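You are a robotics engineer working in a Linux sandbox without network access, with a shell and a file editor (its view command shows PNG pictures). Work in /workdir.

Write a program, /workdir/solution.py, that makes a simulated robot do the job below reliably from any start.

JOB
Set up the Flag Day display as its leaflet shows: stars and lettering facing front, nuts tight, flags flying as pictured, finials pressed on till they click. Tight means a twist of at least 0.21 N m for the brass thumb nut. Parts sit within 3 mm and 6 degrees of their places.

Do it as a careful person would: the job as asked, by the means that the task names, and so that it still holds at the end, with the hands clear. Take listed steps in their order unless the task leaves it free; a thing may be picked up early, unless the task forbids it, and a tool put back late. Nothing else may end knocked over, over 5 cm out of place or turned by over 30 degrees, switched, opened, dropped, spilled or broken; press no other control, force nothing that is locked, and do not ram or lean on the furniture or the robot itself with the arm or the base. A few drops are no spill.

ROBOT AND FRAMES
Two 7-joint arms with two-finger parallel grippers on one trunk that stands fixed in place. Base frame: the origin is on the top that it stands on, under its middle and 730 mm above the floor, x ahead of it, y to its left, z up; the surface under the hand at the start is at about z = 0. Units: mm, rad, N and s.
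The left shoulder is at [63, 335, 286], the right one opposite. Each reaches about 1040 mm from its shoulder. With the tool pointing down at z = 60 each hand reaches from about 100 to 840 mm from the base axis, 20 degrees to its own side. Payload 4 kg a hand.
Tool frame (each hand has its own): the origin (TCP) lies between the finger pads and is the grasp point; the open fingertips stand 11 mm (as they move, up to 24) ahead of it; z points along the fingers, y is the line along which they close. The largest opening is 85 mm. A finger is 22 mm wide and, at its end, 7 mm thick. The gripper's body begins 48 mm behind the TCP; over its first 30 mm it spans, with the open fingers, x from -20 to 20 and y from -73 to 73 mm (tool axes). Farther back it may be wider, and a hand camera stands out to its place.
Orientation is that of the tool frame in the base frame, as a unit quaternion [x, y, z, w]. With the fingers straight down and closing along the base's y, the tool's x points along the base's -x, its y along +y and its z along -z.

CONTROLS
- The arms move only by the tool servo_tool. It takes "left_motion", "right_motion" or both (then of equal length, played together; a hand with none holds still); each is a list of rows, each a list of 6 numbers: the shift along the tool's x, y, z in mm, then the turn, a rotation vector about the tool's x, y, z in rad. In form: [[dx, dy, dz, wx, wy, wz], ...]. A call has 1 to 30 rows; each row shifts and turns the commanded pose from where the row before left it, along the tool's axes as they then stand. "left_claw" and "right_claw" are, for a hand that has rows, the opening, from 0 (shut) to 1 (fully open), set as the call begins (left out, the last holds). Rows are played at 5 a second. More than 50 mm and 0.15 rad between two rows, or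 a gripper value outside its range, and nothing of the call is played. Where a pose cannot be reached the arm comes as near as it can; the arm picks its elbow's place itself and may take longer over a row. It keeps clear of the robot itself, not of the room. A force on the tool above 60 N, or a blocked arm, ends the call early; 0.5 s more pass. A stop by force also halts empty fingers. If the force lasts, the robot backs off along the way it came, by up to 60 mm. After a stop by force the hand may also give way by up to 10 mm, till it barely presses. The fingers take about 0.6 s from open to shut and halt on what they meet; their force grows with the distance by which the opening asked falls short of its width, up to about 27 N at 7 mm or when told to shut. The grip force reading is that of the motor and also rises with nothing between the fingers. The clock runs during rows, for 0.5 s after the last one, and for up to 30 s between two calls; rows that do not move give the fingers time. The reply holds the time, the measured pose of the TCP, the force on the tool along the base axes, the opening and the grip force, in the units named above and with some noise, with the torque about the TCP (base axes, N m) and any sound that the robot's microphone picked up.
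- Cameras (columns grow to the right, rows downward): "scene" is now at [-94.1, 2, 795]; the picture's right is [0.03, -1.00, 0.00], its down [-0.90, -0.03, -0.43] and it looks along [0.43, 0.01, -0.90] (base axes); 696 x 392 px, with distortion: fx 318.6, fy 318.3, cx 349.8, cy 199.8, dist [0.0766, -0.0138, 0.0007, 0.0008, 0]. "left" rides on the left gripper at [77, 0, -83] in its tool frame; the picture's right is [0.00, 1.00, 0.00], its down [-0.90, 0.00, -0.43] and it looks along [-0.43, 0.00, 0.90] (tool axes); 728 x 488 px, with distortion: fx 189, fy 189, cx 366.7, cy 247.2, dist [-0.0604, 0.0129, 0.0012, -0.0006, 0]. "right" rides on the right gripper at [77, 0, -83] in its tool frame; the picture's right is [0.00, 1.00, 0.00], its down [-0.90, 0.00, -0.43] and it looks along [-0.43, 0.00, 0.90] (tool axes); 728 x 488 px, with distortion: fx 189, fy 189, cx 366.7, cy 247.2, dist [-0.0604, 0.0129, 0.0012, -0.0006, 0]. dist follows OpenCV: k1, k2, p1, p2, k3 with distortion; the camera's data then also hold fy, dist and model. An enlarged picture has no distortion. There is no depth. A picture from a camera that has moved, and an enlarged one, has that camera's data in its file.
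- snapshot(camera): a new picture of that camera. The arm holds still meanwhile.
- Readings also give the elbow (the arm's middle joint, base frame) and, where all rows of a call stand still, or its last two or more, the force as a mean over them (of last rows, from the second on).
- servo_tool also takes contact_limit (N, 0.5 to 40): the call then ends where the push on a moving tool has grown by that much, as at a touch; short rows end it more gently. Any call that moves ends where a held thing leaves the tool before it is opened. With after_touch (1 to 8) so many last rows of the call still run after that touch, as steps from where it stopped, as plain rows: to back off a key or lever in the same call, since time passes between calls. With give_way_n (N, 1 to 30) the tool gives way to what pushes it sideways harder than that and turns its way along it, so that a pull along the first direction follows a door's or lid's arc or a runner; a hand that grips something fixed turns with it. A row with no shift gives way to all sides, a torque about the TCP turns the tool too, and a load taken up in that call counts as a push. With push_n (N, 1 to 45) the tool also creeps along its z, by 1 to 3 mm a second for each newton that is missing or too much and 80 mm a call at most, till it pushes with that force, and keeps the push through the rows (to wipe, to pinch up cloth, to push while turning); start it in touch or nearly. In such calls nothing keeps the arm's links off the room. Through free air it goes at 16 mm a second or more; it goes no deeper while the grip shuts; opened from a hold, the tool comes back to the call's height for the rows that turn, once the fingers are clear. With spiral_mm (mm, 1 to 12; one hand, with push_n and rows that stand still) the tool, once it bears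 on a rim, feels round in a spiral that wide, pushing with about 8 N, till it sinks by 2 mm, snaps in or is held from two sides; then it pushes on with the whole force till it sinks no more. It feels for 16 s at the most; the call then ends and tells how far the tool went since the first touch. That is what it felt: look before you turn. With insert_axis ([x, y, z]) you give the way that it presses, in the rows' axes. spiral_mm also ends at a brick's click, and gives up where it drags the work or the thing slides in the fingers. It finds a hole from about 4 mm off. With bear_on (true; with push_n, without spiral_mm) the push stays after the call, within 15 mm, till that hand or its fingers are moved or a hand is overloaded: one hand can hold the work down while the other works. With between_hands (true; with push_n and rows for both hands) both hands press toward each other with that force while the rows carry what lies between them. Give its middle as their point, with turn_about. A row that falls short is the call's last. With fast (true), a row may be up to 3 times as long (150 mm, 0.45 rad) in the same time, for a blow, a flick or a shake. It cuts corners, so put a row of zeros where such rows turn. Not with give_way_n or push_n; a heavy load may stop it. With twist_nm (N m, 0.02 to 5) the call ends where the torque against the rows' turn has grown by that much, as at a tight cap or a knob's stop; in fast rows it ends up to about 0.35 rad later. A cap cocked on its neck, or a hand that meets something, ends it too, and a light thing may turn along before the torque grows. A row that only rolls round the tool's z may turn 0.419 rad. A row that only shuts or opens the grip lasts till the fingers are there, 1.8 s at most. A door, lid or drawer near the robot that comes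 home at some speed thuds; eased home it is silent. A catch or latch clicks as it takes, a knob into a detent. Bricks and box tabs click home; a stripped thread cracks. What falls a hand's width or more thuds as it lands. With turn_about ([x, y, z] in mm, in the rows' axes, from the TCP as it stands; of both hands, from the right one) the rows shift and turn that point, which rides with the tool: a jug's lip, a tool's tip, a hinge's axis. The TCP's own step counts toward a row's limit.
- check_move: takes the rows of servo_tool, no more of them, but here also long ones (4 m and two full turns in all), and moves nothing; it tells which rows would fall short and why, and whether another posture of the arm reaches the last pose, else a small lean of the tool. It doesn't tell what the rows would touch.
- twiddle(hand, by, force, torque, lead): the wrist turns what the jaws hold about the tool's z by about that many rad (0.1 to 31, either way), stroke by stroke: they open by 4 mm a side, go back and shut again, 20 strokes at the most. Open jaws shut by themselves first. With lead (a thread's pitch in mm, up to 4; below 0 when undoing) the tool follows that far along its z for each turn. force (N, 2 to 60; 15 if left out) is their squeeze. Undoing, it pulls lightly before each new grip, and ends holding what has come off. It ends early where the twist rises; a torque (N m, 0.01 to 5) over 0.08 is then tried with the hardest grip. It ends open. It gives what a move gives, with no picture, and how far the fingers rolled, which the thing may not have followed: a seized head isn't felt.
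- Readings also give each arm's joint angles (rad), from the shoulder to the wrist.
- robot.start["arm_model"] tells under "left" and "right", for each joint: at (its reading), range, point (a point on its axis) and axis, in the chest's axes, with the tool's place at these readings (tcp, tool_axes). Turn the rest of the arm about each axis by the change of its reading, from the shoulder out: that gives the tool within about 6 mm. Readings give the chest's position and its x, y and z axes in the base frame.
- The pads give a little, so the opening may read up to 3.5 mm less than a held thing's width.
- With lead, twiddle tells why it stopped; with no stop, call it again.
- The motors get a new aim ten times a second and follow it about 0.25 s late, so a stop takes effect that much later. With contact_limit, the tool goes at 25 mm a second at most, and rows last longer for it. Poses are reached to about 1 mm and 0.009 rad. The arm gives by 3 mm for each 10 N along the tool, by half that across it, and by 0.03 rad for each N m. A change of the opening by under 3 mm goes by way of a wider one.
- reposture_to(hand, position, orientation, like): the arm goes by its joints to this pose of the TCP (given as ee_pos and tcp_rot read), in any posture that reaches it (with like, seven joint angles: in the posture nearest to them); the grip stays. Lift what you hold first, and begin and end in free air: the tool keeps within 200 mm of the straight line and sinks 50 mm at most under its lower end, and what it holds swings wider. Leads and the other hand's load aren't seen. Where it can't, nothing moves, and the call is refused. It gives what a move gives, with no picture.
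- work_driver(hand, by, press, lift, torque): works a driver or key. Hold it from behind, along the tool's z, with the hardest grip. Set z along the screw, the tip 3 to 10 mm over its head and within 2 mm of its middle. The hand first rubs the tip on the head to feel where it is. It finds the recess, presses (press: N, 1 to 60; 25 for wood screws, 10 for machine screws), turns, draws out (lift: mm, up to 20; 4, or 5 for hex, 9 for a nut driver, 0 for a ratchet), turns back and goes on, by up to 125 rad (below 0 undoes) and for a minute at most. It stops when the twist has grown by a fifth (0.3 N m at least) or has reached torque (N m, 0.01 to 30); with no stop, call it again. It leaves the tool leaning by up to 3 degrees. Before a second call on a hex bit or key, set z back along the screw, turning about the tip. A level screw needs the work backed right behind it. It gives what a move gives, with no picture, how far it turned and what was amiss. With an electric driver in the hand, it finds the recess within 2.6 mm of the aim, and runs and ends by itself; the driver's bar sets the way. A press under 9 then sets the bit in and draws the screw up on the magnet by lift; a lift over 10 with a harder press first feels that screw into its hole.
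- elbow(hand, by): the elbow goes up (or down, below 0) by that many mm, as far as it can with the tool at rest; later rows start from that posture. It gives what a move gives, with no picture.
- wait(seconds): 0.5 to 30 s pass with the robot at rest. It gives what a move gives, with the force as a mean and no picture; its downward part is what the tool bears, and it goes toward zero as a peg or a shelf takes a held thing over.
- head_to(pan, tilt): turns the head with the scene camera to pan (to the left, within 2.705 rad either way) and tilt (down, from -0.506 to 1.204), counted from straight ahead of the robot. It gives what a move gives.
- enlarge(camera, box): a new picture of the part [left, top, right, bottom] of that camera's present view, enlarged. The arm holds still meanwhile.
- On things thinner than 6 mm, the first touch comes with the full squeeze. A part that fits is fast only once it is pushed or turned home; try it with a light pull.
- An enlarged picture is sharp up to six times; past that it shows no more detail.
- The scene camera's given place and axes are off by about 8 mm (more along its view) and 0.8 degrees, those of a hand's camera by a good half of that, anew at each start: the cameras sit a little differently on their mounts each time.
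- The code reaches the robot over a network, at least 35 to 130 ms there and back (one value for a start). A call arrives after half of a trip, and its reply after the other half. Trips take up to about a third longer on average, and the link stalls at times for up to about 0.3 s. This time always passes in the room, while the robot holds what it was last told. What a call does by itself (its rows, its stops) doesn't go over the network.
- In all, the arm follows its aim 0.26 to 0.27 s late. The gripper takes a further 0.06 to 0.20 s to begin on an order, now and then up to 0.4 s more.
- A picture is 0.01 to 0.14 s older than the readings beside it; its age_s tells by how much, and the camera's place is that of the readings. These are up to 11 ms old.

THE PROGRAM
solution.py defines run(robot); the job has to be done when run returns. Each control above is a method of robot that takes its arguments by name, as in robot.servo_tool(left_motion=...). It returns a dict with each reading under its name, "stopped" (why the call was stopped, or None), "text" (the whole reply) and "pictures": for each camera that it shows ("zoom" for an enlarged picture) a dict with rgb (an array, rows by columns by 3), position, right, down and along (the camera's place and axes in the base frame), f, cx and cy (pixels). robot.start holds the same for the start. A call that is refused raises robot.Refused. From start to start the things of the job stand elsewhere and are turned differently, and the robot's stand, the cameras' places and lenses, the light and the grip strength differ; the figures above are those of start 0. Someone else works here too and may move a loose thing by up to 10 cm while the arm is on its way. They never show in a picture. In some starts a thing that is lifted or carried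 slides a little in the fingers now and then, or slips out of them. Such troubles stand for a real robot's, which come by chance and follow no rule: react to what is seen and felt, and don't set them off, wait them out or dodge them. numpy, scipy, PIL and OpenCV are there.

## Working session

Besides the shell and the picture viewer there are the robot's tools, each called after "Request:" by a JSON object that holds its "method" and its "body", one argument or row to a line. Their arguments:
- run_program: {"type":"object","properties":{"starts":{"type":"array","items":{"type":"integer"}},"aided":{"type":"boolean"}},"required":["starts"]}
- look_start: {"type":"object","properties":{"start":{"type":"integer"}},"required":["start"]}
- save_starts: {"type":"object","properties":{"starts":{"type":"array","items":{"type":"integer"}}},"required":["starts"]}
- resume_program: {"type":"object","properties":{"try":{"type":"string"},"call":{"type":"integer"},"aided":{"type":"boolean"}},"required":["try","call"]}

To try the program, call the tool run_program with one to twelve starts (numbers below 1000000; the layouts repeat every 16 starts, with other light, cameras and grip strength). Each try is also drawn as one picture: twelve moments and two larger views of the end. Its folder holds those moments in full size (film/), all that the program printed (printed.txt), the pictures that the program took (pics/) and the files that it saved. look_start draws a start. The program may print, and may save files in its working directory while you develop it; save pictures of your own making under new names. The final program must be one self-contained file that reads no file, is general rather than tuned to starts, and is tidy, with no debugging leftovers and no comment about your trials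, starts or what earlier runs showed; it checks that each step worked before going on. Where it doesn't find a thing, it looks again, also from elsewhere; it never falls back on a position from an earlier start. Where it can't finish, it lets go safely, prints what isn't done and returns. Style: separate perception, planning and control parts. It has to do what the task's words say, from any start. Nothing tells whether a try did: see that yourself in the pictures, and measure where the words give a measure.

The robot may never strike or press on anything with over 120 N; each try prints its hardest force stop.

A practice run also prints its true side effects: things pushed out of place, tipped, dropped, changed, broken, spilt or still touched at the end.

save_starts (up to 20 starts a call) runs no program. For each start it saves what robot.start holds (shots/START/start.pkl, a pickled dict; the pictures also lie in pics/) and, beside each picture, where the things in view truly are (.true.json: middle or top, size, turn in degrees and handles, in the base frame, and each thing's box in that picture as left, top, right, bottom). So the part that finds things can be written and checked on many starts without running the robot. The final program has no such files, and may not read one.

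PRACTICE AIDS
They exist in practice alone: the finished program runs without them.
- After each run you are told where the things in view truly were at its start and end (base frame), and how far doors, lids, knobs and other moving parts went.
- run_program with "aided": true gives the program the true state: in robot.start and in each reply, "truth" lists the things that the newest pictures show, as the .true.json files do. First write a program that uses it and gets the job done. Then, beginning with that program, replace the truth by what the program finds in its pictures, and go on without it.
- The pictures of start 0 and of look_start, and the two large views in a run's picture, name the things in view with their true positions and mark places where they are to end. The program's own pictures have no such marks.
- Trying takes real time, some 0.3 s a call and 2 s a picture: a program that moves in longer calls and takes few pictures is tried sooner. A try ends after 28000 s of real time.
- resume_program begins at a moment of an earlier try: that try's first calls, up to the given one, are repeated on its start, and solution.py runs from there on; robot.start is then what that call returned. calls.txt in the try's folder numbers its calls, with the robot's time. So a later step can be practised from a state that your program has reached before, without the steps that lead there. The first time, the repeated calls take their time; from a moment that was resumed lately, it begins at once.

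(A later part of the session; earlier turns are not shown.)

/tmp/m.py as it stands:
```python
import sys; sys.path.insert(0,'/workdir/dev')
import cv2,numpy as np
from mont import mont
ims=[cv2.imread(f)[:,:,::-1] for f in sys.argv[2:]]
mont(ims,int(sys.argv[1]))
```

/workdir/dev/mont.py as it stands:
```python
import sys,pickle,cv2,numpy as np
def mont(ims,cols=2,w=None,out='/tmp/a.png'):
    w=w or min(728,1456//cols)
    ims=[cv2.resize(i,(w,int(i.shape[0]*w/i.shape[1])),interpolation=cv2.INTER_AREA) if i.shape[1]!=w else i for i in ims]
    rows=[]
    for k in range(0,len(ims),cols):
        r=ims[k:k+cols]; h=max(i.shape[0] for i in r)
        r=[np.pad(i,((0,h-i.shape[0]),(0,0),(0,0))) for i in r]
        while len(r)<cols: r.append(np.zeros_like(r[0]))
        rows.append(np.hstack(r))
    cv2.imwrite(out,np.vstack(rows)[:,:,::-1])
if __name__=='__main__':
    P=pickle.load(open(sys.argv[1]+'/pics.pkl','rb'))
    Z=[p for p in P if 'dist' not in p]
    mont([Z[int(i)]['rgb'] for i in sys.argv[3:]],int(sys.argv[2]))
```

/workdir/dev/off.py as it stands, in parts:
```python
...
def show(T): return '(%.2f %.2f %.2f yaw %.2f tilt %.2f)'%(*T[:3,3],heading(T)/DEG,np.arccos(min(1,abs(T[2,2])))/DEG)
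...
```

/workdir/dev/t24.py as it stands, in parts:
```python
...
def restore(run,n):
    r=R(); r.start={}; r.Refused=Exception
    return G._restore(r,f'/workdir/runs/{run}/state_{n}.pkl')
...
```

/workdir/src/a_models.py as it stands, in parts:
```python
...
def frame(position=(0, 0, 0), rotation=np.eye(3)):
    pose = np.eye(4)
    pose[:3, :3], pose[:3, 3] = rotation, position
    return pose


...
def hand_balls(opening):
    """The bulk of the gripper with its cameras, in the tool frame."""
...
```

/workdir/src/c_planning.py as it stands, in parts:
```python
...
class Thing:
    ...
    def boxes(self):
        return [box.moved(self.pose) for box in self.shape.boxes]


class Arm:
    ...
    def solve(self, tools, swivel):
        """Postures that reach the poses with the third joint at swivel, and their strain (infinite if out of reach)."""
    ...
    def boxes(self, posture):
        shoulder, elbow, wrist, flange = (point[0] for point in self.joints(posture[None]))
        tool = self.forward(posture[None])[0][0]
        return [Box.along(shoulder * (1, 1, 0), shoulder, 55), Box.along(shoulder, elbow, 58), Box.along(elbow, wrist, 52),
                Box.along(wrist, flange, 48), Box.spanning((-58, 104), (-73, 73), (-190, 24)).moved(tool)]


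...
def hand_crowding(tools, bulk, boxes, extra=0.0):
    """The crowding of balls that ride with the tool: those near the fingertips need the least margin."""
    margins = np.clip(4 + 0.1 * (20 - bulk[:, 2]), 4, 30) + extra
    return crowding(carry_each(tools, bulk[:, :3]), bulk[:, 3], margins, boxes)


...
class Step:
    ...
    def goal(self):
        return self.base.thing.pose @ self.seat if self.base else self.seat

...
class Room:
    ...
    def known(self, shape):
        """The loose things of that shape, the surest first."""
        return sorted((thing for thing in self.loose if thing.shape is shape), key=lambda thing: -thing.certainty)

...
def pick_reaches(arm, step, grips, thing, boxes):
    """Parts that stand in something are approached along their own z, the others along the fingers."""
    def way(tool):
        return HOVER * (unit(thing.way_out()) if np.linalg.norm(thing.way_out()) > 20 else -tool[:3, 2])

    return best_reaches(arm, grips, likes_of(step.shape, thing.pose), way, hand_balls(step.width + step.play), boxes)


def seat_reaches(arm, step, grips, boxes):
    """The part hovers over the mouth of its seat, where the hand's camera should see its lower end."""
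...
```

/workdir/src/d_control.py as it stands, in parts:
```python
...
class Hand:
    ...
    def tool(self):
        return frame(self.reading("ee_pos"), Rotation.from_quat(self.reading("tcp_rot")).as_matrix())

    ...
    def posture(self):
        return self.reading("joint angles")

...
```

View /workdir/runs/030_start1/film.png

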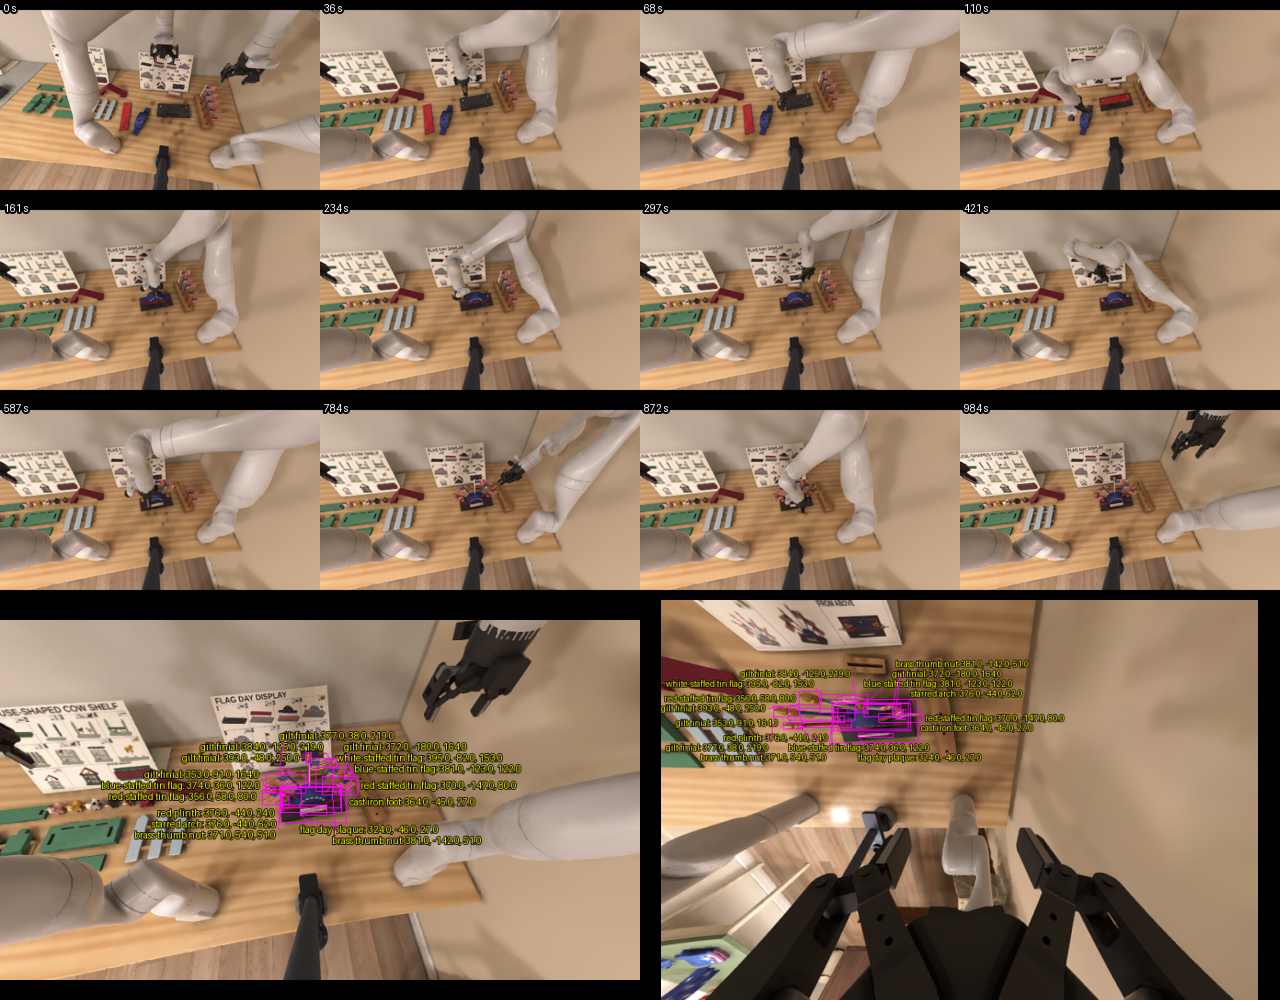

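```bash
cd /workdir/runs && sed -n '/^47 /,/^60 /p' 030_start1/log.txt | grep -v enlar | cut -c1-230; echo; sed -n '/^238 /,/^252 /p' 030_start2/log.txt | cut -c1-420; tail -12 030_start2/log.txt | cut -c1-200
```

```text
* pick arch <252.27 183.99 -0.00 | 0.00 0.00 -14.85> fit[sup 1.00/1.00 n 196 v [ 0.64 -0.1   0.  ] mr [ 0.   0.  -0.6] sd [0.05 0.04 0.  ]] @o005
48 servo {lim: 6.0} 13r[-0.64 0.07 55.0] r t114 p[253.3 184.2 41.7] F[-0.2 -0.3 0.6] w66.1 g0 
49 servo {claw: 0.0} 3r0 r t116 p[253.2 183.9 41.7] F[-0.6 0.2 -0.4] w54.0 g43 
50 servo  3r[0.0 0.0 -14.0] r t117 p[252.5 183.8 55.1] F[0.1 -0.1 -2.3] w54.0 g43 
51 servo  3r[0.39 -0.15 -59.1] r t120 p[253.1 185.5 113.7] F[0.4 0.0 -0.1] w0.0 g32  row 3 (right hand): the held thing left the tool; the commanded pose is now the measured one
* setback while seating: the right arm was stopped: stopped in row 3 (right hand): the held thing left the tool; the commanded pose is now the measured one
* SETBACK the right arm was stopped: stopped in row 3 (right hand): the held thing left the tool; the commanded pose is now the measured one
52 servo {claw: 0.69} 2r0 r t122 p[253.0 185.5 113.6] F[-0.1 0.1 0.3] w58.6 g0 
53 servo {lim: 10.0} 9r[-0.0 0.0 -40.0] r t124 p[253.5 186.6 153.1] F[0.6 0.7 0.0] w58.6 g0 
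# checkpoint 53
54 servo {claw: 1.0} 2r0 r t126 p[253.4 185.5 152.9] F[-1.1 0.1 -0.5] w85.5 g0 
55 repos  r t132 p[226.4 139.2 247.0] F[-0.1 0.0 -0.2] w85.5 g0 dq0.00 
* seen arch <260.99 192.72 -0.00 | 0.00 0.00 165.80> fit[sup 0.99/0.98 n 113 v [ 1.57 -0.36  0.  ] mr [  0.    0.  -38.3] sd [0.12 0.08 0.  ]]
* seen nut <414.44 131.68 -0.00 | 0.00 0.00 24.90> fit[sup 0.81/0.25 n 17 v [0.25 0.01 0.  ] mr [ 0.   0.  15.8] sd [0.35 0.38 0.  ]]
* seen nut <470.15 -142.98 -0.00 | 0.00 0.00 25.17> fit[sup 0.95/0.75 n 19 v [-0.33 -0.14  0.  ] mr [ 0.   0.  20.4] sd [0.47 0.57 0.  ]]
* seen finial <268.50 32.32 0.00 | 0.00 0.00 0.00> fit[sup 0.90/0.78 n 26 v [ 0.41 -0.36  0.  ] mr [0. 0. 0.] sd [0.37 0.5  0.  ]]
* seen finial <265.10 -27.36 0.00 | 0.00 0.00 0.00> fit[sup 0.90/0.82 n 26 v [-0.14 -0.42  0.  ] mr [0. 0. 0.] sd [0.34 0.52 0.  ]]
* seen plaque <300.56 318.16 5.00 | 0.00 0.00 89.58> fit[sup 0.62/0.56 n 50 v [-0.28 -7.25  0.  ] mr [ 0.   0.  97.4] sd [0.14 0.65 0.  ]]
* seen plaque <136.49 94.46 5.00 | 0.00 0.00 87.88> fit[sup 0.65/0.00 n 26 v [ 3.53 -9.56  0.  ] mr [   0.     0.  -141.8] sd [0.39 3.   0.  ]]
* plan arch right 0.08 <-0.00 0.00 42.00 | 180.00 0.00 180.00>
57 servo {claw: 0.78} 2r0 r t136 p[226.4 139.2 246.7] F[-1.0 0.4 0.5] w66.2 g0 
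58 repos  r t142 p[261.4 192.9 127.3] F[0.0 0.2 0.1] w66.2 g0 dq0.05 
59 servo  2r[-0.01 -0.04 30.0] r t143 p[261.0 193.5 96.2] F[0.5 -0.1 0.8] w66.2 g0 

238 enlar {'right' 'box': [273 199 464 327]}
* pick left blue flag <381.97 -292.53 10.06 | 0.00 2.00 -89.50> fit[sup 0.91/0.81 n 70 v [1.01 0.58 0.  ] mr [-1.5 -6.3  0. ] sd [1.84 0.12 0.  ]] @o029
239 servo {lim: 6.0} 13r[0.03 0.86 55.0] r t531 p[382.6 -297.4 174.9] F[1.1 0.1 0.5] w22.5 g0 
240 servo {claw: 0.0} 3r0 r t533 p[382.7 -297.4 175.0] F[0.0 -0.7 -0.9] w8.1 g33 
241 servo  6r[0.0 -0.0 -40.0] r t534 p[383.2 -300.1 215.3] F[0.3 -0.3 -0.2] w8.1 g33 
242 servo  3r[0.29 0.22 -30.01] r t539 p[383.1 -301.3 243.3] F[-0.4 0.0 -0.9] w8.1 g32 
REFUSED reposture_to {'hand': 'right', 'position': [360.55988958084384, 186.93459980481833, 604.4635308035272], 'like': [1.0394331560617645, 0.23796280747412044, 0.00225820885489611, 0.8950079144603246, -0.00952597506992564, 1.2451346759119986, -2.881475525646189], 'orientation': [-0.5607471651782393, 0.7394062097663789, 0.14527276097654362, 0.3431281081778903]} it found no way there; nothing moved
* setback while seating: reposture_to was refused: it found no way there; nothing moved
REFUSED reposture_to {'hand': 'right', 'position': [363.5258415197285, 182.97521724251885, 605.5696804615848], 'like': [1.0318593912919733, 0.23428875653553058, 0.00225820885489611, 0.8959224314870894, -0.00934624629639405, 1.248083403465337, -2.8740497900451425], 'orientation': [-0.5607185434679435, 0.7394725866243873, 0.1425819822577414, 0.3441589559748214]} it found no way there; nothing moved
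* setback while seating: reposture_to was refused: it found no way there; nothing moved
REFUSED reposture_to {'hand': 'right', 'position': [363.5258415197285, 182.97521724251885, 605.5696804615848], 'like': [1.0318593912919733, 0.23428875653553058, 0.00225820885489611, 0.8959224314870894, -0.00934624629639405, 1.248083403465337, -2.8740497900451425], 'orientation': [-0.5607185434679435, 0.7394725866243873, 0.1425819822577414, 0.3441589559748214]} it found no way there; nothing moved
* setback while seating: reposture_to was refused: it found no way there; nothing moved
* SETBACK the left blue flag cannot be seated
243 servo  2r[0.7 -0.2 24.35] r t546 p[383.1 -298.4 220.7] F[0.1 0.2 1.0] w8.1 g33 
244 enlar {'right' 'box': [243 211 495 380]}
* in hand fit[sup 0.90/0.67 n 69 v [0.42 0.22 0.01] mr [ -3.5 -32.7  -0. ] sd [1.64 0.12 0.5 ]] @o030
245 servo {lim: 4.0} 5r[-0.33 -0.29 17.0] r t548 p[383.2 -298.1 203.1] F[0.0 0.7 0.2] w8.1 g32 
246 servo {lim: 3.0} 14r[-0.31 -0.03 9.49] r t550 p[382.4 -297.9 200.7] F[-0.5 -0.1 0.2] w8.1 g33  row 7 (right) TOUCH
* enter [0.0, 0.0] <-0.75 -0.23 25.70 | -0.01 0.14 0.23>
247 servo {lim: 3.0} 13r[-0.77 0.29 6.16] r t552 p[382.4 -298.7 200.8] F[-0.1 -1.0 0.4] w8.1 g33  row 8 (right) TOUCH
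* enter [0.57, 0.31] <0.05 -0.24 25.83 | -0.01 0.14 0.23>
248 enlar {'right' 'box': [243 215 495 384]}
* in hand fit[sup 0.92/0.33 n 71 v [-0.17 -0.01  0.  ] mr [-2.4 -7.6 -0. ] sd [1.61 0.12 0.4 ]] @o031
249 servo {lim: 3.0} 14r[-0.51 -0.11 6.5] r t554 p[383.8 -299.2 200.6] F[-0.6 0.5 0.9] w8.1 g33  row 7 (right) TOUCH
* enter [0.0, 0.0] <1.54 0.80 25.83 | -0.15 -0.30 0.23>
250 servo {lim: 3.0} 13r[0.28 -0.5 6.68] r t556 p[382.6 -298.8 200.5] F[0.9 1.0 0.0] w8.1 g33  row 7 (right) TOUCH
* enter [-0.77, -0.4] <-0.27 -0.39 25.71 | -0.15 0.18 0.23>
251 servo {lim: 3.0} 13r[-0.54 0.49 6.17] r t558 p[383.6 -298.6 200.5] F[-0.5 -0.9 0.9] w8.1 g33  row 9 (right) TOUCH
* enter [-0.48, 0.13] <-0.70 0.38 25.71 | -0.23 0.27 0.07>
252 servo {lim: 3.0} 13r[-0.68 -0.23 6.22] r t560 p[382.7 -299.6 200.5] F[0.7 0.8 1.0] w8.1 g33  row 8 (right) TOUCH
267 servo {lim: 3.0} 14r[-1.06 0.38 6.54] r t590 p[381.7 -298.4 200.7] F[-0.3 -0.3 0.4] w8.1 g32  row 7 (right) TOUCH
* enter [0.55, -1.07] <-0.74 -1.08 26.09 | -0.07 0.14 0.23>
268 servo {lim: 3.0} 14r[-1.28 0.36 6.68] r t592 p[381.9 -300.1 200.5] F[-0.9 -0.7 0.0] w8.1 g32  row 8 (right) TOUCH
* enter [0.85, -1.05] <1.43 -0.90 25.94 | -0.07 -0.02 0.15>
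269 servo {lim: 3.0} 13r[1.65 1.57 6.54] r t595 p[382.8 -298.1 200.7] F[-0.1 -0.7 0.4] w8.1 g32  row 10 (right) TOUCH
* enter [-1.02, 0.56] <-1.03 0.02 26.08 | -0.07 0.14 0.23>
270 servo {lim: 3.0} 14r[-1.81 -1.58 6.52] r t597 p[381.8 -299.9 200.8] F[-0.9 1.2 0.4] w8.1 g33  row 8 (right) TOUCH
* enter [0.57, -0.98] <0.76 -0.06 26.23 | 0.26 0.14 0.23>
271 servo {lim: 3.0} 14r[1.39 1.91 6.82] r t599 p[383.9 -298.6 200.5] F[0.4 -0.2 0.3] w8.1 g33  row 8 (right) TOUCH
* enter [-1.06, 0.97] <-0.75 1.82 25.90 | 0.18 0.22 0.23>
* STOPPED the left blue flag does not go in
END real 708 s
```

```bash
cd /workdir/runs && sed -n '/^46 /,/^66 /p' 030_start5/log.txt | grep -v enlar | cut -c1-200; echo; sed -n '/^148 /,/^195 /p' 030_start5/log.txt | grep -vE "enlar|repos" | cut -c1-200
```

```text
* in hand fit[sup 0.99/0.99 n 181 v [ 0.08 -0.08  0.23] mr [ 4.9  2.8 -0.1] sd [0.13 0.09 0.75]] @o002
* base fit[sup 1.00/1.00 n 66 v [0.07 0.1  0.  ] mr [0. 0. 0.] sd [0.13 0.09 0.  ]] @o003
# checkpoint 47
48 servo {lim: 4.0} 5r[0.06 0.27 17.23] r t112 p[365.9 -60.4 78.1] F[0.4 -0.3 -0.6] w58.1 g30 
49 servo {lim: 3.0} 18r[0.03 0.06 11.5] r t114 p[365.5 -59.7 74.0] F[-0.3 -0.2 -1.2] w58.1 g30  row 10 (right) TOUCH
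* enter [0.0, 0.0] <-0.15 -0.22 35.23 | -0.21 0.12 0.02>
50 servo {lim: 3.0} 15r[-0.45 0.54 7.52] r t118 p[365.2 -61.0 66.7] F[-0.7 0.4 -0.3] w58.1 g30 
* enter [0.48, 0.51] <1.18 -0.30 27.93 | -0.21 0.12 0.02>
51 servo {lim: 6.0} 11r[0.54 -0.39 24.7] r t119 p[366.6 -59.7 61.8] F[-0.1 -0.7 0.0] w58.1 g30  row 5 (right) TOUCH
52 servo {lim: 4.0} 29r[0.46 -0.27 28.01] r t121 p[366.7 -60.4 58.0] F[-0.5 0.7 0.1] w58.1 g30  row 5 (right) TOUCH
* home <0.43 1.06 19.24 | -0.27 -0.13 0.02>
53 servo {lim: 6.0} 8r[0.38 -0.28 16.21] r t123 p[366.6 -60.5 53.0] F[0.6 1.1 -0.1] w58.1 g30  row 5 (right) TOUCH
54 servo {lim: 4.0} 26r[0.29 -0.15 19.34] r t124 p[366.5 -60.5 53.0] F[1.1 0.4 0.0] w58.1 g30  row 5 (right) TOUCH
* home <0.68 0.95 14.24 | -0.08 -0.44 0.02>
55 servo {lim: 6.0} 6r[0.26 -0.19 11.27] r t125 p[366.5 -60.5 52.7] F[0.8 0.3 -0.3] w58.1 g29  row 3 (right) TOUCH
56 servo {lim: 4.0} 25r[0.28 -0.15 19.04] r t127 p[366.4 -60.6 52.7] F[1.3 -0.1 -0.2] w58.1 g30  row 4 (right) TOUCH
* home <0.70 0.89 13.94 | -0.02 -0.19 0.02>
57 servo {lim: 6.0} 6r[0.26 -0.19 10.96] r t128 p[366.3 -60.2 52.3] F[0.2 0.1 -0.2] w58.1 g30  row 3 (right) TOUCH
58 servo {lim: 4.0} 25r[0.27 -0.14 18.52] r t130 p[366.2 -60.2 52.0] F[0.8 -0.2 0.1] w58.1 g30  row 5 (right) TOUCH
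* home <0.22 0.62 13.23 | -0.04 0.13 0.02>
* setback while seating: the plinth does not come home
59 servo {lim: 10.0} 10r[-0.12 -0.21 -42.97] r t132 p[365.7 -59.5 94.5] F[0.9 0.8 -0.9] w58.1 g30 
60 servo  2r[0.21 -0.23 -0.02] r t133 p[365.7 -59.6 94.4] F[0.6 0.1 -0.8] w58.1 g30 
* in hand fit[sup 0.99/0.97 n 167 v [-0.31 -0.05  0.34] mr [  0.1 -82.1  -0.7] sd [0.14 0.09 0.78]] @o004
62 servo  2r[0.15 -0.11 -29.43] r t135 p[366.8 -59.8 125.6] F[0.0 0.5 -1.2] w58.1 g29 
63 repos  r t136 p[365.3 -61.0 124.3] F[-0.3 -0.2 -0.4] w58.1 g30 dq0.02 
64 servo  2r[-2.37 0.15 29.9] r t137 p[365.5 -62.7 94.9] F[0.9 -0.5 -0.3] w58.1 g30 
* in hand fit[sup 0.99/0.99 n 171 v [ 0.02 -0.02  0.12] mr [ 0.4 -1.2 -0.1] sd [0.18 0.09 0.77]] @o005

* pick right nut <475.84 107.95 -0.00 | 0.00 0.00 -129.05> fit[sup 0.90/0.75 n 107 v [-0.97 -1.12  0.  ] mr [  0.    0.  -37.2] sd [0.03 0.03 0.  ]] @o016
149 servo {lim: 6.0} 13r[-1.48 -0.02 55.0] r t327 p[475.1 107.2 26.8] F[-0.2 -0.3 0.6] w40.4 g0 
150 servo {claw: 0.0} 3r0 r t329 p[475.0 107.3 26.8] F[0.5 0.3 -0.2] w27.7 g29 
151 servo  3r[0.0 0.0 -14.0] r t330 p[475.0 106.9 39.7] F[0.5 0.1 -1.4] w27.7 g30 
152 servo  2r[0.14 0.05 -28.95] r t332 p[475.7 105.4 68.3] F[0.3 0.7 -0.2] w27.7 g30 
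154 servo  3r[0.0 -0.0 60.0] r t336 p[350.1 -158.6 102.6] F[-0.4 0.0 -0.4] w27.7 g29 
* in hand fit[sup 0.72/0.51 n 119 v [ 1.18 -0.   -0.92] mr [  8.6 -18.2 -10.2] sd [0.32 0.05 0.43]] @o017
* base fit[sup 0.91/0.38 n 164 v [-0.24 -0.55  0.  ] mr [0.  0.  2.2] sd [0.09 0.09 0.  ]] @o018
# checkpoint 156
157 servo {lim: 4.0} 5r[0.62 -0.21 16.07] r t338 p[351.1 -156.7 83.8] F[-1.0 0.3 0.8] w27.7 g29 
158 servo {lim: 3.0} 11r[-0.12 0.06 6.8] r t340 p[350.0 -156.4 80.3] F[-0.7 0.9 0.1] w27.7 g30  row 10 (right) TOUCH
* enter [0.0, 0.0] <0.28 -0.40 8.77 | 0.05 -0.27 -0.02>
* roll -2.80 2.50
159 servo  20r[-0.62 3.25 2.3] r t345 p[348.4 -157.4 80.3] F[-0.5 0.4 2.5] w27.7 g30 
160 servo {claw: 0.42} 16r[-0.83 1.06 1.16] r t351 p[349.9 -157.7 76.8] F[-0.3 0.7 0.7] w36.0 g0 
161 servo {'twist_nm': 0.16 claw: 0.0} 16r[0.0 0.0 0.84] r t356 p[349.5 -157.3 77.2] F[-0.5 -2.2 6.0] w0.1 g20 
* stroke 7.78 [1.29, 0.68, 1.1, 2.21, -0.9, 0.8, -1.73] [141.4, -75.2, 608.5]
* setback while seating: the right nut is not on its stud
* SETBACK the right nut is not on its stud
162 servo {claw: 0.39} 2r0 r t358 p[349.5 -157.3 77.2] F[1.0 0.1 0.1] w32.6 g0 
163 servo {lim: 10.0} 9r[0.0 -0.0 -40.0] r t360 p[349.4 -158.4 115.7] F[0.1 0.2 0.8] w32.6 g0 
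# checkpoint 163
164 servo {claw: 1.0} 2r0 r t362 p[348.8 -158.5 115.6] F[-0.3 -0.2 0.0] w85.0 g0 
* seen nut <321.53 -226.17 -0.00 | 0.00 0.00 22.16> fit[sup 0.90/0.80 n 18 v [-1.02  0.62  0.  ] mr [  0.    0.  -32.1] sd [0.42 0.59 0.  ]]
* seen finial <195.34 26.50 0.00 | 0.00 0.00 0.00> fit[sup 1.00/1.00 n 29 v [-0.67 -0.3   0.  ] mr [0. 0. 0.] sd [0.37 0.37 0.  ]]
* seen finial <325.09 -246.20 0.00 | 0.00 0.00 0.00> fit[sup 0.84/0.78 n 26 v [-1.58  1.38  0.  ] mr [0. 0. 0.] sd [0.35 0.56 0.  ]]
* seen plaque <481.70 -23.90 5.00 | 0.00 0.00 108.92> fit[sup 1.00/1.00 n 41 v [0.05 0.55 0.  ] mr [ 0.   0.  16.1] sd [0.15 0.36 0.  ]]
* seen plaque <523.18 -337.51 5.00 | 0.00 0.00 128.80> fit[sup 0.54/0.19 n 37 v [-0.22  3.14  0.  ] mr [  0.    0.  -55.8] sd [0.48 0.6  0.  ]]
* seen plaque <131.82 -151.61 5.00 | 0.00 0.00 89.75> fit[sup 0.68/0.43 n 19 v [ 3.18 -5.65  0.  ] mr [   0.     0.  -109.1] sd [0.82 1.1  0.  ]]
* plan right nut right 1.05 <-0.00 0.00 26.75 | 180.00 0.00 180.00>
167 servo {claw: 0.47} 2r0 r t371 p[301.6 -186.0 247.3] F[0.3 -0.3 -0.3] w40.0 g0 
169 servo  5r[-0.0 0.0 100.0] r t379 p[321.0 -226.9 82.6] F[0.5 0.4 -0.3] w40.0 g0 
* pick right nut <321.53 -226.17 -0.00 | 0.00 0.00 -37.84> fit[sup 0.83/0.68 n 99 v [1.11 1.65 0.  ] mr [ 0.   0.  94.7] sd [0.03 0.03 0.  ]] @o019
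171 servo {lim: 6.0} 13r[0.05 1.99 55.0] r t382 p[321.3 -225.3 52.1] F[0.4 -0.5 1.5] w40.0 g1  row 8 (right) TOUCH
* SETBACK the fingers met something on their way to the part for the right nut
172 servo {claw: 0.53} 2r0 r t383 p[321.8 -225.0 52.2] F[1.2 0.8 0.9] w45.3 g0 
173 servo {lim: 10.0} 9r[0.0 0.0 -40.0] r t385 p[321.2 -225.0 92.5] F[-0.6 0.6 -0.3] w45.6 g0 
# checkpoint 173
174 servo {claw: 1.0} 2r0 r t387 p[321.3 -224.9 92.5] F[0.1 -0.2 0.0] w85.4 g0 
175 servo  5r[0.94 -0.25 -100.08] r t389 p[321.3 -229.2 190.7] F[0.3 -0.1 -0.2] w85.4 g0 
* seen nut <322.12 -224.58 -0.00 | 0.00 0.00 20.70> fit[sup 1.00/1.00 n 20 v [-1.03  1.42  0.  ] mr [  0.    0.  -57.5] sd [0.4  0.38 0.  ]]
* seen finial <195.33 26.36 0.00 | 0.00 0.00 0.00> fit[sup 1.00/1.00 n 29 v [-0.56  0.44  0.  ] mr [0. 0. 0.] sd [0.3  0.37 0.  ]]
* seen finial <207.19 -30.68 0.00 | 0.00 0.00 0.00> fit[sup 0.96/0.90 n 27 v [-0.66 -0.03  0.  ] mr [0. 0. 0.] sd [0.33 0.37 0.  ]]
* seen finial <160.74 -28.15 0.00 | 0.00 0.00 0.00> fit[sup 1.00/1.00 n 30 v [-0.55  0.68  0.  ] mr [0. 0. 0.] sd [0.39 0.38 0.  ]]
* seen finial <193.55 -91.56 0.00 | 0.00 0.00 0.00> fit[sup 0.93/0.80 n 28 v [ 0.52 -0.2   0.  ] mr [0. 0. 0.] sd [0.41 0.38 0.  ]]
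* seen finial <325.23 -247.25 0.00 | 0.00 0.00 0.00> fit[sup 0.90/0.80 n 35 v [-1.45  0.34  0.  ] mr [0. 0. 0.] sd [0.27 0.37 0.  ]]
* seen plaque <537.56 -323.58 5.00 | 0.00 0.00 146.76> fit[sup 0.58/0.32 n 53 v [-3.11  1.94  0.  ] mr [ 0.   0.  48.1] sd [0.65 0.4  0.  ]]
* seen plaque <482.23 -396.95 5.00 | 0.00 0.00 96.00> fit[sup 0.53/0.25 n 31 v [0.98 0.11 0.  ] mr [0. 0. 0.] sd [0.2  0.76 0.  ]]
* seen plaque <296.69 -120.97 5.00 | 0.00 0.00 80.63> fit[sup 0.61/0.29 n 36 v [2.65 2.59 0.  ] mr [  0.    0.  -58.7] sd [0.21 0.56 0.  ]]
* plan right nut right 0.89 <-0.00 0.00 26.75 | 180.00 0.00 180.00>
178 servo {claw: 0.47} 2r0 r t398 p[273.7 -252.6 246.6] F[0.4 0.1 0.7] w40.7 g0 
180 servo  5r[-0.0 0.0 100.0] r t406 p[320.4 -226.5 82.6] F[-0.1 0.1 -0.4] w40.7 g0 
* pick right nut <322.12 -224.58 -0.00 | 0.00 0.00 -39.30> fit[sup 0.85/0.71 n 101 v [0.36 0.01 0.  ] mr [  0.    0.  120.6] sd [0.03 0.03 0.  ]] @o020
182 servo {lim: 6.0} 13r[-0.29 0.22 55.0] r t409 p[321.8 -224.2 47.8] F[0.2 -0.4 -0.4] w40.7 g0  row 9 (right) TOUCH
* SETBACK the fingers met something on their way to the part for the right nut
183 servo {claw: 0.54} 2r0 r t410 p[321.7 -224.7 48.1] F[0.2 2.6 1.1] w45.0 g0 
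184 servo {lim: 10.0} 9r[0.0 -0.0 -40.0] r t412 p[323.0 -224.9 88.9] F[0.4 -0.4 -0.3] w45.8 g0 
# checkpoint 184
185 servo {claw: 1.0} 2r0 r t414 p[323.0 -224.9 88.9] F[0.8 0.2 0.8] w85.1 g0 
186 servo  6r[-0.51 0.04 -141.07] r t416 p[323.4 -227.8 231.4] F[-0.1 0.1 0.2] w85.1 g0 
* seen nut <322.07 -224.43 -0.00 | 0.00 0.00 -2.44> fit[sup 1.00/1.00 n 20 v [-0.8   1.28  0.  ] mr [  0.    0.  -42.5] sd [0.39 0.41 0.  ]]
* seen finial <195.08 26.86 0.00 | 0.00 0.00 0.00> fit[sup 0.93/0.82 n 27 v [-0.68  0.47  0.  ] mr [0. 0. 0.] sd [0.32 0.39 0.  ]]
* seen finial <207.01 -30.28 0.00 | 0.00 0.00 0.00> fit[sup 0.96/0.90 n 27 v [-0.59  0.41  0.  ] mr [0. 0. 0.] sd [0.33 0.36 0.  ]]
* seen finial <160.52 -27.81 0.00 | 0.00 0.00 0.00> fit[sup 1.00/1.00 n 30 v [-0.96  0.34  0.  ] mr [0. 0. 0.] sd [0.38 0.36 0.  ]]
* seen finial <193.02 -91.06 0.00 | 0.00 0.00 0.00> fit[sup 1.00/1.00 n 28 v [0.21 0.01 0.  ] mr [0. 0. 0.] sd [0.41 0.36 0.  ]]
* seen finial <326.30 -247.21 0.00 | 0.00 0.00 0.00> fit[sup 0.95/0.89 n 38 v [-1.17 -0.17  0.  ] mr [0. 0. 0.] sd [0.26 0.32 0.  ]]
* seen plaque <543.19 -328.27 5.00 | 0.00 0.00 146.24> fit[sup 0.63/0.42 n 55 v [ 0.44 -0.28  0.  ] mr [ 0.   0.  39.1] sd [0.65 0.41 0.  ]]
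* seen plaque <482.13 -399.79 5.00 | 0.00 0.00 96.11> fit[sup 0.53/0.46 n 30 v [1.55 1.85 0.  ] mr [0.  0.  1.9] sd [0.2  0.55 0.  ]]
* seen plaque <296.21 -123.61 5.00 | 0.00 0.00 80.63> fit[sup 0.64/0.29 n 37 v [4.   2.42 0.  ] mr [  0.    0.  -58.9] sd [0.22 0.51 0.  ]]
* plan right nut right 1.17 <-0.00 0.00 26.75 | 180.00 0.00 180.00>
189 servo {claw: 0.47} 2r0 r t425 p[275.7 -252.3 246.8] F[0.6 -0.5 -1.3] w39.5 g0 
191 servo  5r[0.0 0.0 100.0] r t432 p[322.2 -223.6 81.2] F[-1.2 -0.5 0.0] w39.5 g0 
* pick right nut <322.07 -224.43 -0.00 | 0.00 0.00 -62.44> fit[sup 0.82/0.72 n 97 v [ 0.43 -0.66  0.  ] mr [ 0.   0.  -6.2] sd [0.03 0.03 0.  ]] @o021
193 servo {lim: 6.0} 13r[-0.78 0.08 55.0] r t435 p[322.8 -226.0 26.3] F[-0.1 -0.1 -0.5] w39.5 g0 
194 servo {claw: 0.0} 3r0 r t436 p[322.9 -226.0 26.3] F[0.3 -0.4 0.5] w26.9 g30 
195 servo  3r[0.0 0.0 -14.0] r t438 p[322.1 -225.7 40.1] F[-0.3 0.4 -0.5] w26.9 g30 
```

```bash
cd /workdir/runs && sed -n '/^420 /,/^476 /p' 030_start5/log.txt | grep -vE "enlar|repos|lim: 3.0" | cut -c1-170; cd 030_start5; python3 /tmp/m.py 3 o061.jpg o062.jpg o063.jpg o064.jpg o065.jpg o019.jpg
```

```text
420 servo  6r[0.09 0.25 -55.0] r t937 p[349.6 -166.1 278.7] F[-0.2 -0.5 0.0] w21.1 g0 
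  truth {'name': 'gilt finial', 'centre': [328.0, -191.0, 164.0], 'size': [16.0, 16.0, 34.0], 'yaw': 130.0, 'tilt': 46, 'foot_top_z': [144.0, 184.0]}
  truth {'name': 'gilt finial', 'centre': [354.0, -140.0, 219.0], 'size': [16.0, 16.0, 34.0], 'yaw': 86.0, 'tilt': 24, 'foot_top_z': [200.0, 238.0]}
# checkpoint 420
* plan finial of the white flag right 0.08 <-6.30 0.00 28.85 | 180.00 15.00 180.00>
421 servo {claw: 0.33} 2r0 r t942 p[349.5 -166.0 278.5] F[0.0 -1.4 0.6] w28.4 g0 
422 servo  4r[-0.21 -24.58 -54.84] r t943 p[349.4 -166.7 340.0] F[-0.2 -0.6 0.5] w28.4 g0 
424 servo  5r[25.88 0.0 96.59] r t948 p[201.9 -74.1 82.1] F[0.6 0.3 0.8] w28.4 g0 
* pick finial of the white flag <193.02 -91.06 0.00 | 0.00 0.00 -120.00> fit[sup 0.93/0.80 n 92 v [-1.34 -0.49  0.  ] mr [0. 0. 0.] sd [0.04 0.06 0.  ]] @o060
426 servo {lim: 6.0} 13r[-1.05 -0.91 55.28] r t951 p[194.5 -86.1 29.5] F[-0.2 -0.2 0.4] w28.4 g0 
427 servo {claw: 0.0} 3r0 r t952 p[194.6 -86.0 29.5] F[0.9 -0.1 0.5] w16.0 g30 
428 servo  3r[-3.62 0.0 -13.52] r t954 p[193.8 -84.8 42.3] F[-0.2 0.6 0.0] w16.0 g30 
429 servo  6r[-35.5 -1.54 -134.86] r t956 p[196.4 -83.4 183.8] F[0.4 0.3 0.8] w16.0 g29 
431 servo  2r[7.86 0.99 28.93] r t960 p[384.2 -71.5 292.8] F[0.3 -0.2 0.4] w16.0 g30 
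* in hand fit[sup 0.62/0.00 n 94 v [ 0.5   0.5  -0.21] mr [-1.  -5.4  0. ] sd [0.8  0.07 0.57]] @o061
* searched in hand <2.51 0.52 -2.15 | -0.57 1.56 -0.05> fit[sup 0.62/0.55 n 46 v [-4.91  0.64 -3.96] mr [-10.4  28.    0.4] sd [1.07 0.1  0.66]] @o062
* base fit[sup 0.97/0.95 n 114 v [0.   0.07 0.  ] mr [ 5.3 -2.   0. ] sd [0.1  0.39 0.  ]] @o063
# checkpoint 434
435 servo {lim: 4.0} 5r[6.32 -1.3 13.87] r t963 p[387.9 -69.2 277.4] F[-0.2 0.4 -0.2] w16.0 g30 
* enter [0.0, 0.0] <-0.01 -0.02 7.87 | -0.11 -0.06 0.14>
* enter [0.41, 0.41] <0.38 0.83 7.89 | -0.11 -0.06 0.14>
* in hand fit[sup 0.64/0.00 n 96 v [-2.56 -0.24 -0.27] mr [  7.2 -28.7  -0. ] sd [0.52 0.06 0.31]] @o064
* searched in hand <-2.24 -0.24 -0.09 | 0.05 -2.65 -0.08> fit[sup 0.65/0.58 n 51 v [-2.85 -0.25 -0.33] mr [  0.6 -46.8  -0. ] sd [0.57 0.07 0.35]] @o065
* base fit[sup 0.96/0.94 n 96 v [-0.06 -0.04  0.  ] mr [29.8  0.3  0. ] sd [0.12 0.4  0.  ]] @o066
* enter [0.0, 0.0] <0.11 0.59 9.92 | 0.02 -0.06 0.14>
* enter [-0.06, -0.69] <0.02 -0.23 9.89 | 0.02 -0.06 0.14>
* enter [-0.86, -0.35] <-2.35 -0.63 9.81 | 0.02 -0.06 0.14>
* enter [-0.48, -0.19] <-1.36 -1.21 9.62 | 0.02 -0.06 0.14>
* enter [-0.36, 0.25] <-0.64 -0.50 9.46 | 0.02 -0.06 0.14>
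* enter [1.41, -0.03] <1.16 0.32 9.95 | 0.02 -0.06 0.14>
* enter [-0.41, 0.69] <-0.11 0.06 9.70 | 0.02 -0.06 0.14>
* enter [0.9, -0.84] <0.94 -1.12 9.89 | 0.02 -0.06 0.14>
* in hand fit[sup 0.68/0.25 n 102 v [ 0.32  0.02 -0.09] mr [ 7.1 -6.4  0.1] sd [0.45 0.05 0.33]] @o067
* base fit[sup 0.97/0.96 n 77 v [-0.25 -0.03  0.  ] mr [16.6  5.4  0. ] sd [0.11 0.4  0.  ]] @o068
* enter [0.0, 0.0] <0.82 -0.80 9.85 | 0.08 -0.14 0.20>
* enter [-0.61, 0.4] <-0.26 0.47 9.94 | 0.08 -0.14 0.20>
* enter [-0.59, -0.16] <-0.63 0.23 9.91 | 0.08 -0.14 0.20>
* enter [0.12, 0.08] <0.41 0.06 9.86 | 0.08 -0.14 0.20>
* enter [-0.68, -0.73] <-0.40 -0.64 9.59 | 0.08 -0.14 0.20>
* enter [0.52, 0.85] <-0.11 0.20 9.64 | 0.08 -0.14 0.20>
* enter [0.64, 1.13] <2.17 1.30 9.79 | 0.08 -0.14 0.20>
* enter [0.47, 1.1] <1.08 1.96 9.76 | 0.08 -0.14 0.20>
* enter [0.64, 0.59] <1.24 1.48 9.75 | 0.08 -0.14 0.20>
* enter [0.82, 0.1] <1.38 0.39 9.72 | 0.08 -0.14 0.20>
* enter [-0.6, 1.28] <0.03 1.53 9.69 | 0.08 -0.14 0.20>
* enter [-1.82, -0.53] <-1.40 -0.78 9.84 | 0.08 -0.14 0.20>
* enter [-0.42, -1.5] <-0.15 -0.32 9.82 | 0.08 -0.14 0.20>
* enter [-1.81, 0.62] <-1.49 0.72 9.79 | 0.08 -0.14 0.20>
* setback while seating: the finial of the white flag does not go in
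465 servo {lim: 10.0} 6r[-3.72 -0.02 -19.86] r t1021 p[376.5 -70.3 294.6] F[0.9 -0.8 -0.7] w16.0 g30 
466 servo  3r[-6.58 -0.5 -30.37] r t1022 p[376.1 -70.4 324.4] F[-0.7 0.2 0.1] w16.0 g30 
468 servo  2r[5.62 -1.2 29.44] r t1027 p[369.5 -63.0 292.6] F[0.6 0.1 0.1] w16.0 g30 
* in hand fit[sup 0.55/0.25 n 83 v [ 0.14  0.02 -0.09] mr [ 2.5 20.9  0. ] sd [0.9  0.08 0.66]] @o069
* base fit[sup 0.97/0.75 n 111 v [-0.04 -0.02  0.  ] mr [-43.1  -1.9   0. ] sd [0.39 0.07 0.  ]] @o070
# checkpoint 470
471 servo {lim: 4.0} 5r[7.21 8.35 15.84] r t1029 p[380.6 -63.1 276.4] F[0.2 -0.4 -1.3] w16.0 g30 
* enter [0.0, 0.0] <-0.23 -0.75 4.88 | 0.07 -0.26 -0.13>
473 servo {lim: 11.0} 14r[2.55 -0.0 9.67] r t1036 p[380.3 -61.9 263.9] F[-0.4 -0.1 8.7] w16.0 g30 
* pressed 11.00 <-0.21 0.37 0.25 | 0.10 -0.01 -0.12>
474 servo {lim: 7.0} 6r[0.89 -0.0 3.38] r t1038 p[380.7 -61.1 262.9] F[0.3 -0.9 13.5] w16.0 g30  heard=snap
* pressed 7.00 <-0.98 0.45 -0.76 | 0.13 -0.17 -0.12>
475 servo {claw: 0.25} 2r0 r t1039 p[380.8 -61.1 262.9] F[0.7 -0.2 -0.1] w21.4 g0 
476 servo  6r[-14.69 -2.25 -52.95] r t1041 p[376.3 -61.9 311.6] F[0.2 0.7 -0.2] w21.4 g0 
```

View /tmp/a.png

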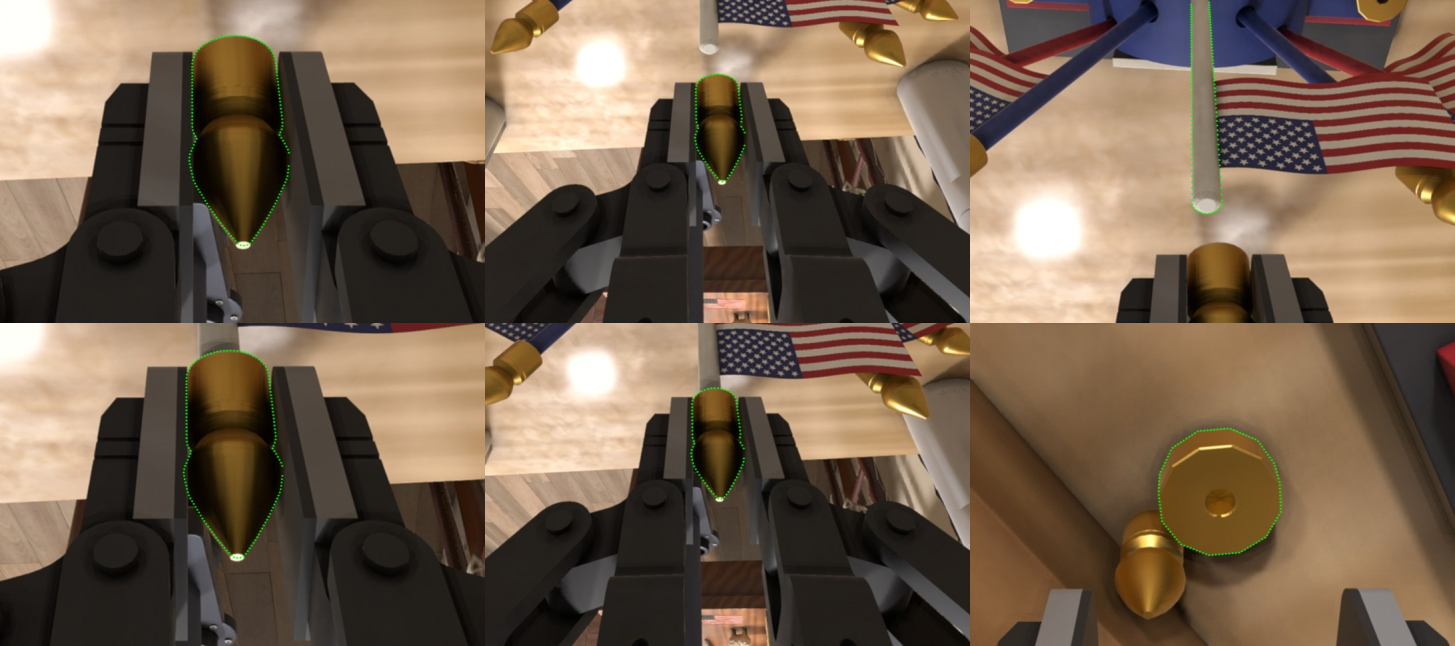

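```bash
cd /workdir/dev && cat > t26.py <<'E'
from t24 import *
job=restore('030_start4',276); P=job.place; room=P.room
step=[s for s in job.stages[6] if s.thing is None][0]; thing=room.known(step.shape)[0]
print(step.name, show(step.goal()), show(thing.pose))
tools=[g.tool for g in step.grips]
arms=[h.arm for h in P.hands.values()]
for arm,other in zip(arms,arms[::-1]):
    pk=other.boxes(other.parked)
    seats=seat_reaches(arm,step,tools,room.boxes()+pk); picks=pick_reaches(arm,step,tools,thing,room.boxes(without=thing)+pk)
    print(arm.side)
    for g,s,p in zip(step.grips,seats,picks):
        if np.isfinite(s.cost): print('  ',g.tool[:3,3].round(),g.tool[:3,2].round(2),g.tool[:3,1].round(),'seat %.2f pick %.2f'%(s.cost,p.cost), s.posture.round(1))
    print('  picks ok',sum(np.isfinite(p.cost) for p in picks),len(picks))
    if arm.side=='right':
        for g,s,p in zip(step.grips,seats,picks):
            if np.isfinite(p.cost):
                way=(step.entry+20)*step.goal()[:3,2]; T=step.goal()@g.tool
                st=np.array([frame(k*way)@T for k in (0,.3,1)])
                hc=hand_crowding(st,hand_balls(8),room.boxes()+pk).max()
                q,strain=arm.solve(st,0.0)
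                if np.isfinite(hc): print('   x',g.tool[:3,3].round(),g.tool[:3,2].round(2),g.tool[:3,1].round(),'pick %.2f hand %.2f'%(p.cost,hc),q[-1].round(2))
E
python3 t26.py
```

```text
right red flag (351.62 -35.29 54.26 yaw 80.87 tilt 44.00) (254.20 -277.27 10.06 yaw -86.50 tilt 2.00)
left
   [ -0. -21. 161.] [ 0.    0.71 -0.71] [-1.  0.  0.] seat 0.32 pick inf [ 0.2  0.9  0.   1.3 -0.6  1.8  0.4]
   [ -0. -16. 163.] [ 0.    0.5  -0.87] [-1.  0.  0.] seat 0.01 pick inf [ 0.1  0.7  0.   1.6 -0.6  1.6  0.5]
   [ -0. -10. 163.] [ 0.    0.26 -0.97] [-1.  0.  0.] seat 0.02 pick inf [ 0.1  0.5  0.   1.8 -0.7  1.3  0.6]
   [ -0.  -4. 161.] [ 0.  0. -1.] [-1.  0.  0.] seat 0.05 pick inf [ 0.   0.4  0.   2.1 -0.9  1.   0.8]
   [ -0.  -4. 161.] [ 0. -0. -1.] [1. 0. 0.] seat 0.09 pick inf [ 0.   0.4  0.   2.1 -0.9  1.  -2.4]
   [  0. -10. 163.] [-0.    0.26 -0.97] [1. 0. 0.] seat 0.68 pick inf [ 0.1  0.5  0.   1.8 -0.7  1.3 -2.5]
   [  0. -16. 163.] [-0.    0.5  -0.87] [1. 0. 0.] seat 0.09 pick inf [ 0.1  0.7  0.   1.6 -0.6  1.6 -2.7]
   [  0. -21. 161.] [-0.    0.71 -0.71] [1. 0. 0.] seat 0.46 pick inf [ 0.2  0.9  0.   1.3 -0.6  1.8 -2.7]
   [ -0. -17. 161.] [ 0.    0.71 -0.71] [-1.  0.  0.] seat 0.26 pick inf [ 0.2  0.9  0.   1.3 -0.6  1.8  0.4]
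   [ -0. -12. 163.] [ 0.    0.5  -0.87] [-1.  0.  0.] seat 0.02 pick inf [ 0.1  0.7  0.   1.6 -0.6  1.6  0.5]
   [ -0.  -6. 163.] [ 0.    0.26 -0.97] [-1.  0.  0.] seat 0.23 pick inf [ 0.1  0.5  0.   1.8 -0.7  1.3  0.6]
   [ -0.  -0. 161.] [ 0.  0. -1.] [-1.  0.  0.] seat 0.72 pick inf [ 0.   0.4  0.   2.1 -0.9  1.   0.8]
   [ -0.   0. 161.] [ 0. -0. -1.] [1. 0. 0.] seat 0.77 pick inf [ 0.   0.4  0.   2.1 -0.9  1.  -2.4]
   [  0.  -6. 163.] [-0.    0.26 -0.97] [1. 0. 0.] seat 0.88 pick inf [ 0.1  0.5  0.   1.8 -0.7  1.3 -2.5]
   [  0. -12. 163.] [-0.    0.5  -0.87] [1. 0. 0.] seat 0.09 pick inf [ 0.1  0.7  0.   1.6 -0.6  1.6 -2.6]
   [  0. -17. 161.] [-0.    0.71 -0.71] [1. 0. 0.] seat 0.40 pick inf [ 0.2  0.9  0.   1.3 -0.6  1.8 -2.7]
   [ -0. -13. 161.] [ 0.    0.71 -0.71] [-1.  0.  0.] seat 0.56 pick inf [ 0.2  0.9  0.   1.3 -0.6  1.8  0.4]
   [  0. -13. 161.] [-0.    0.71 -0.71] [1. 0. 0.] seat 0.69 pick inf [ 0.2  0.9  0.   1.3 -0.6  1.8 -2.7]
  picks ok 18 96
right
  picks ok 62 96
   x [ -0.  -4. 161.] [ 0. -0. -1.] [1. 0. 0.] pick 0.30 hand 0.02 [ 1.07  1.49  0.   -0.26  0.4   2.61  2.17]
   x [ -0.   0. 161.] [ 0. -0. -1.] [1. 0. 0.] pick 0.28 hand 0.70 [ 1.08  1.48  0.   -0.26  0.43  2.59  2.19]
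```

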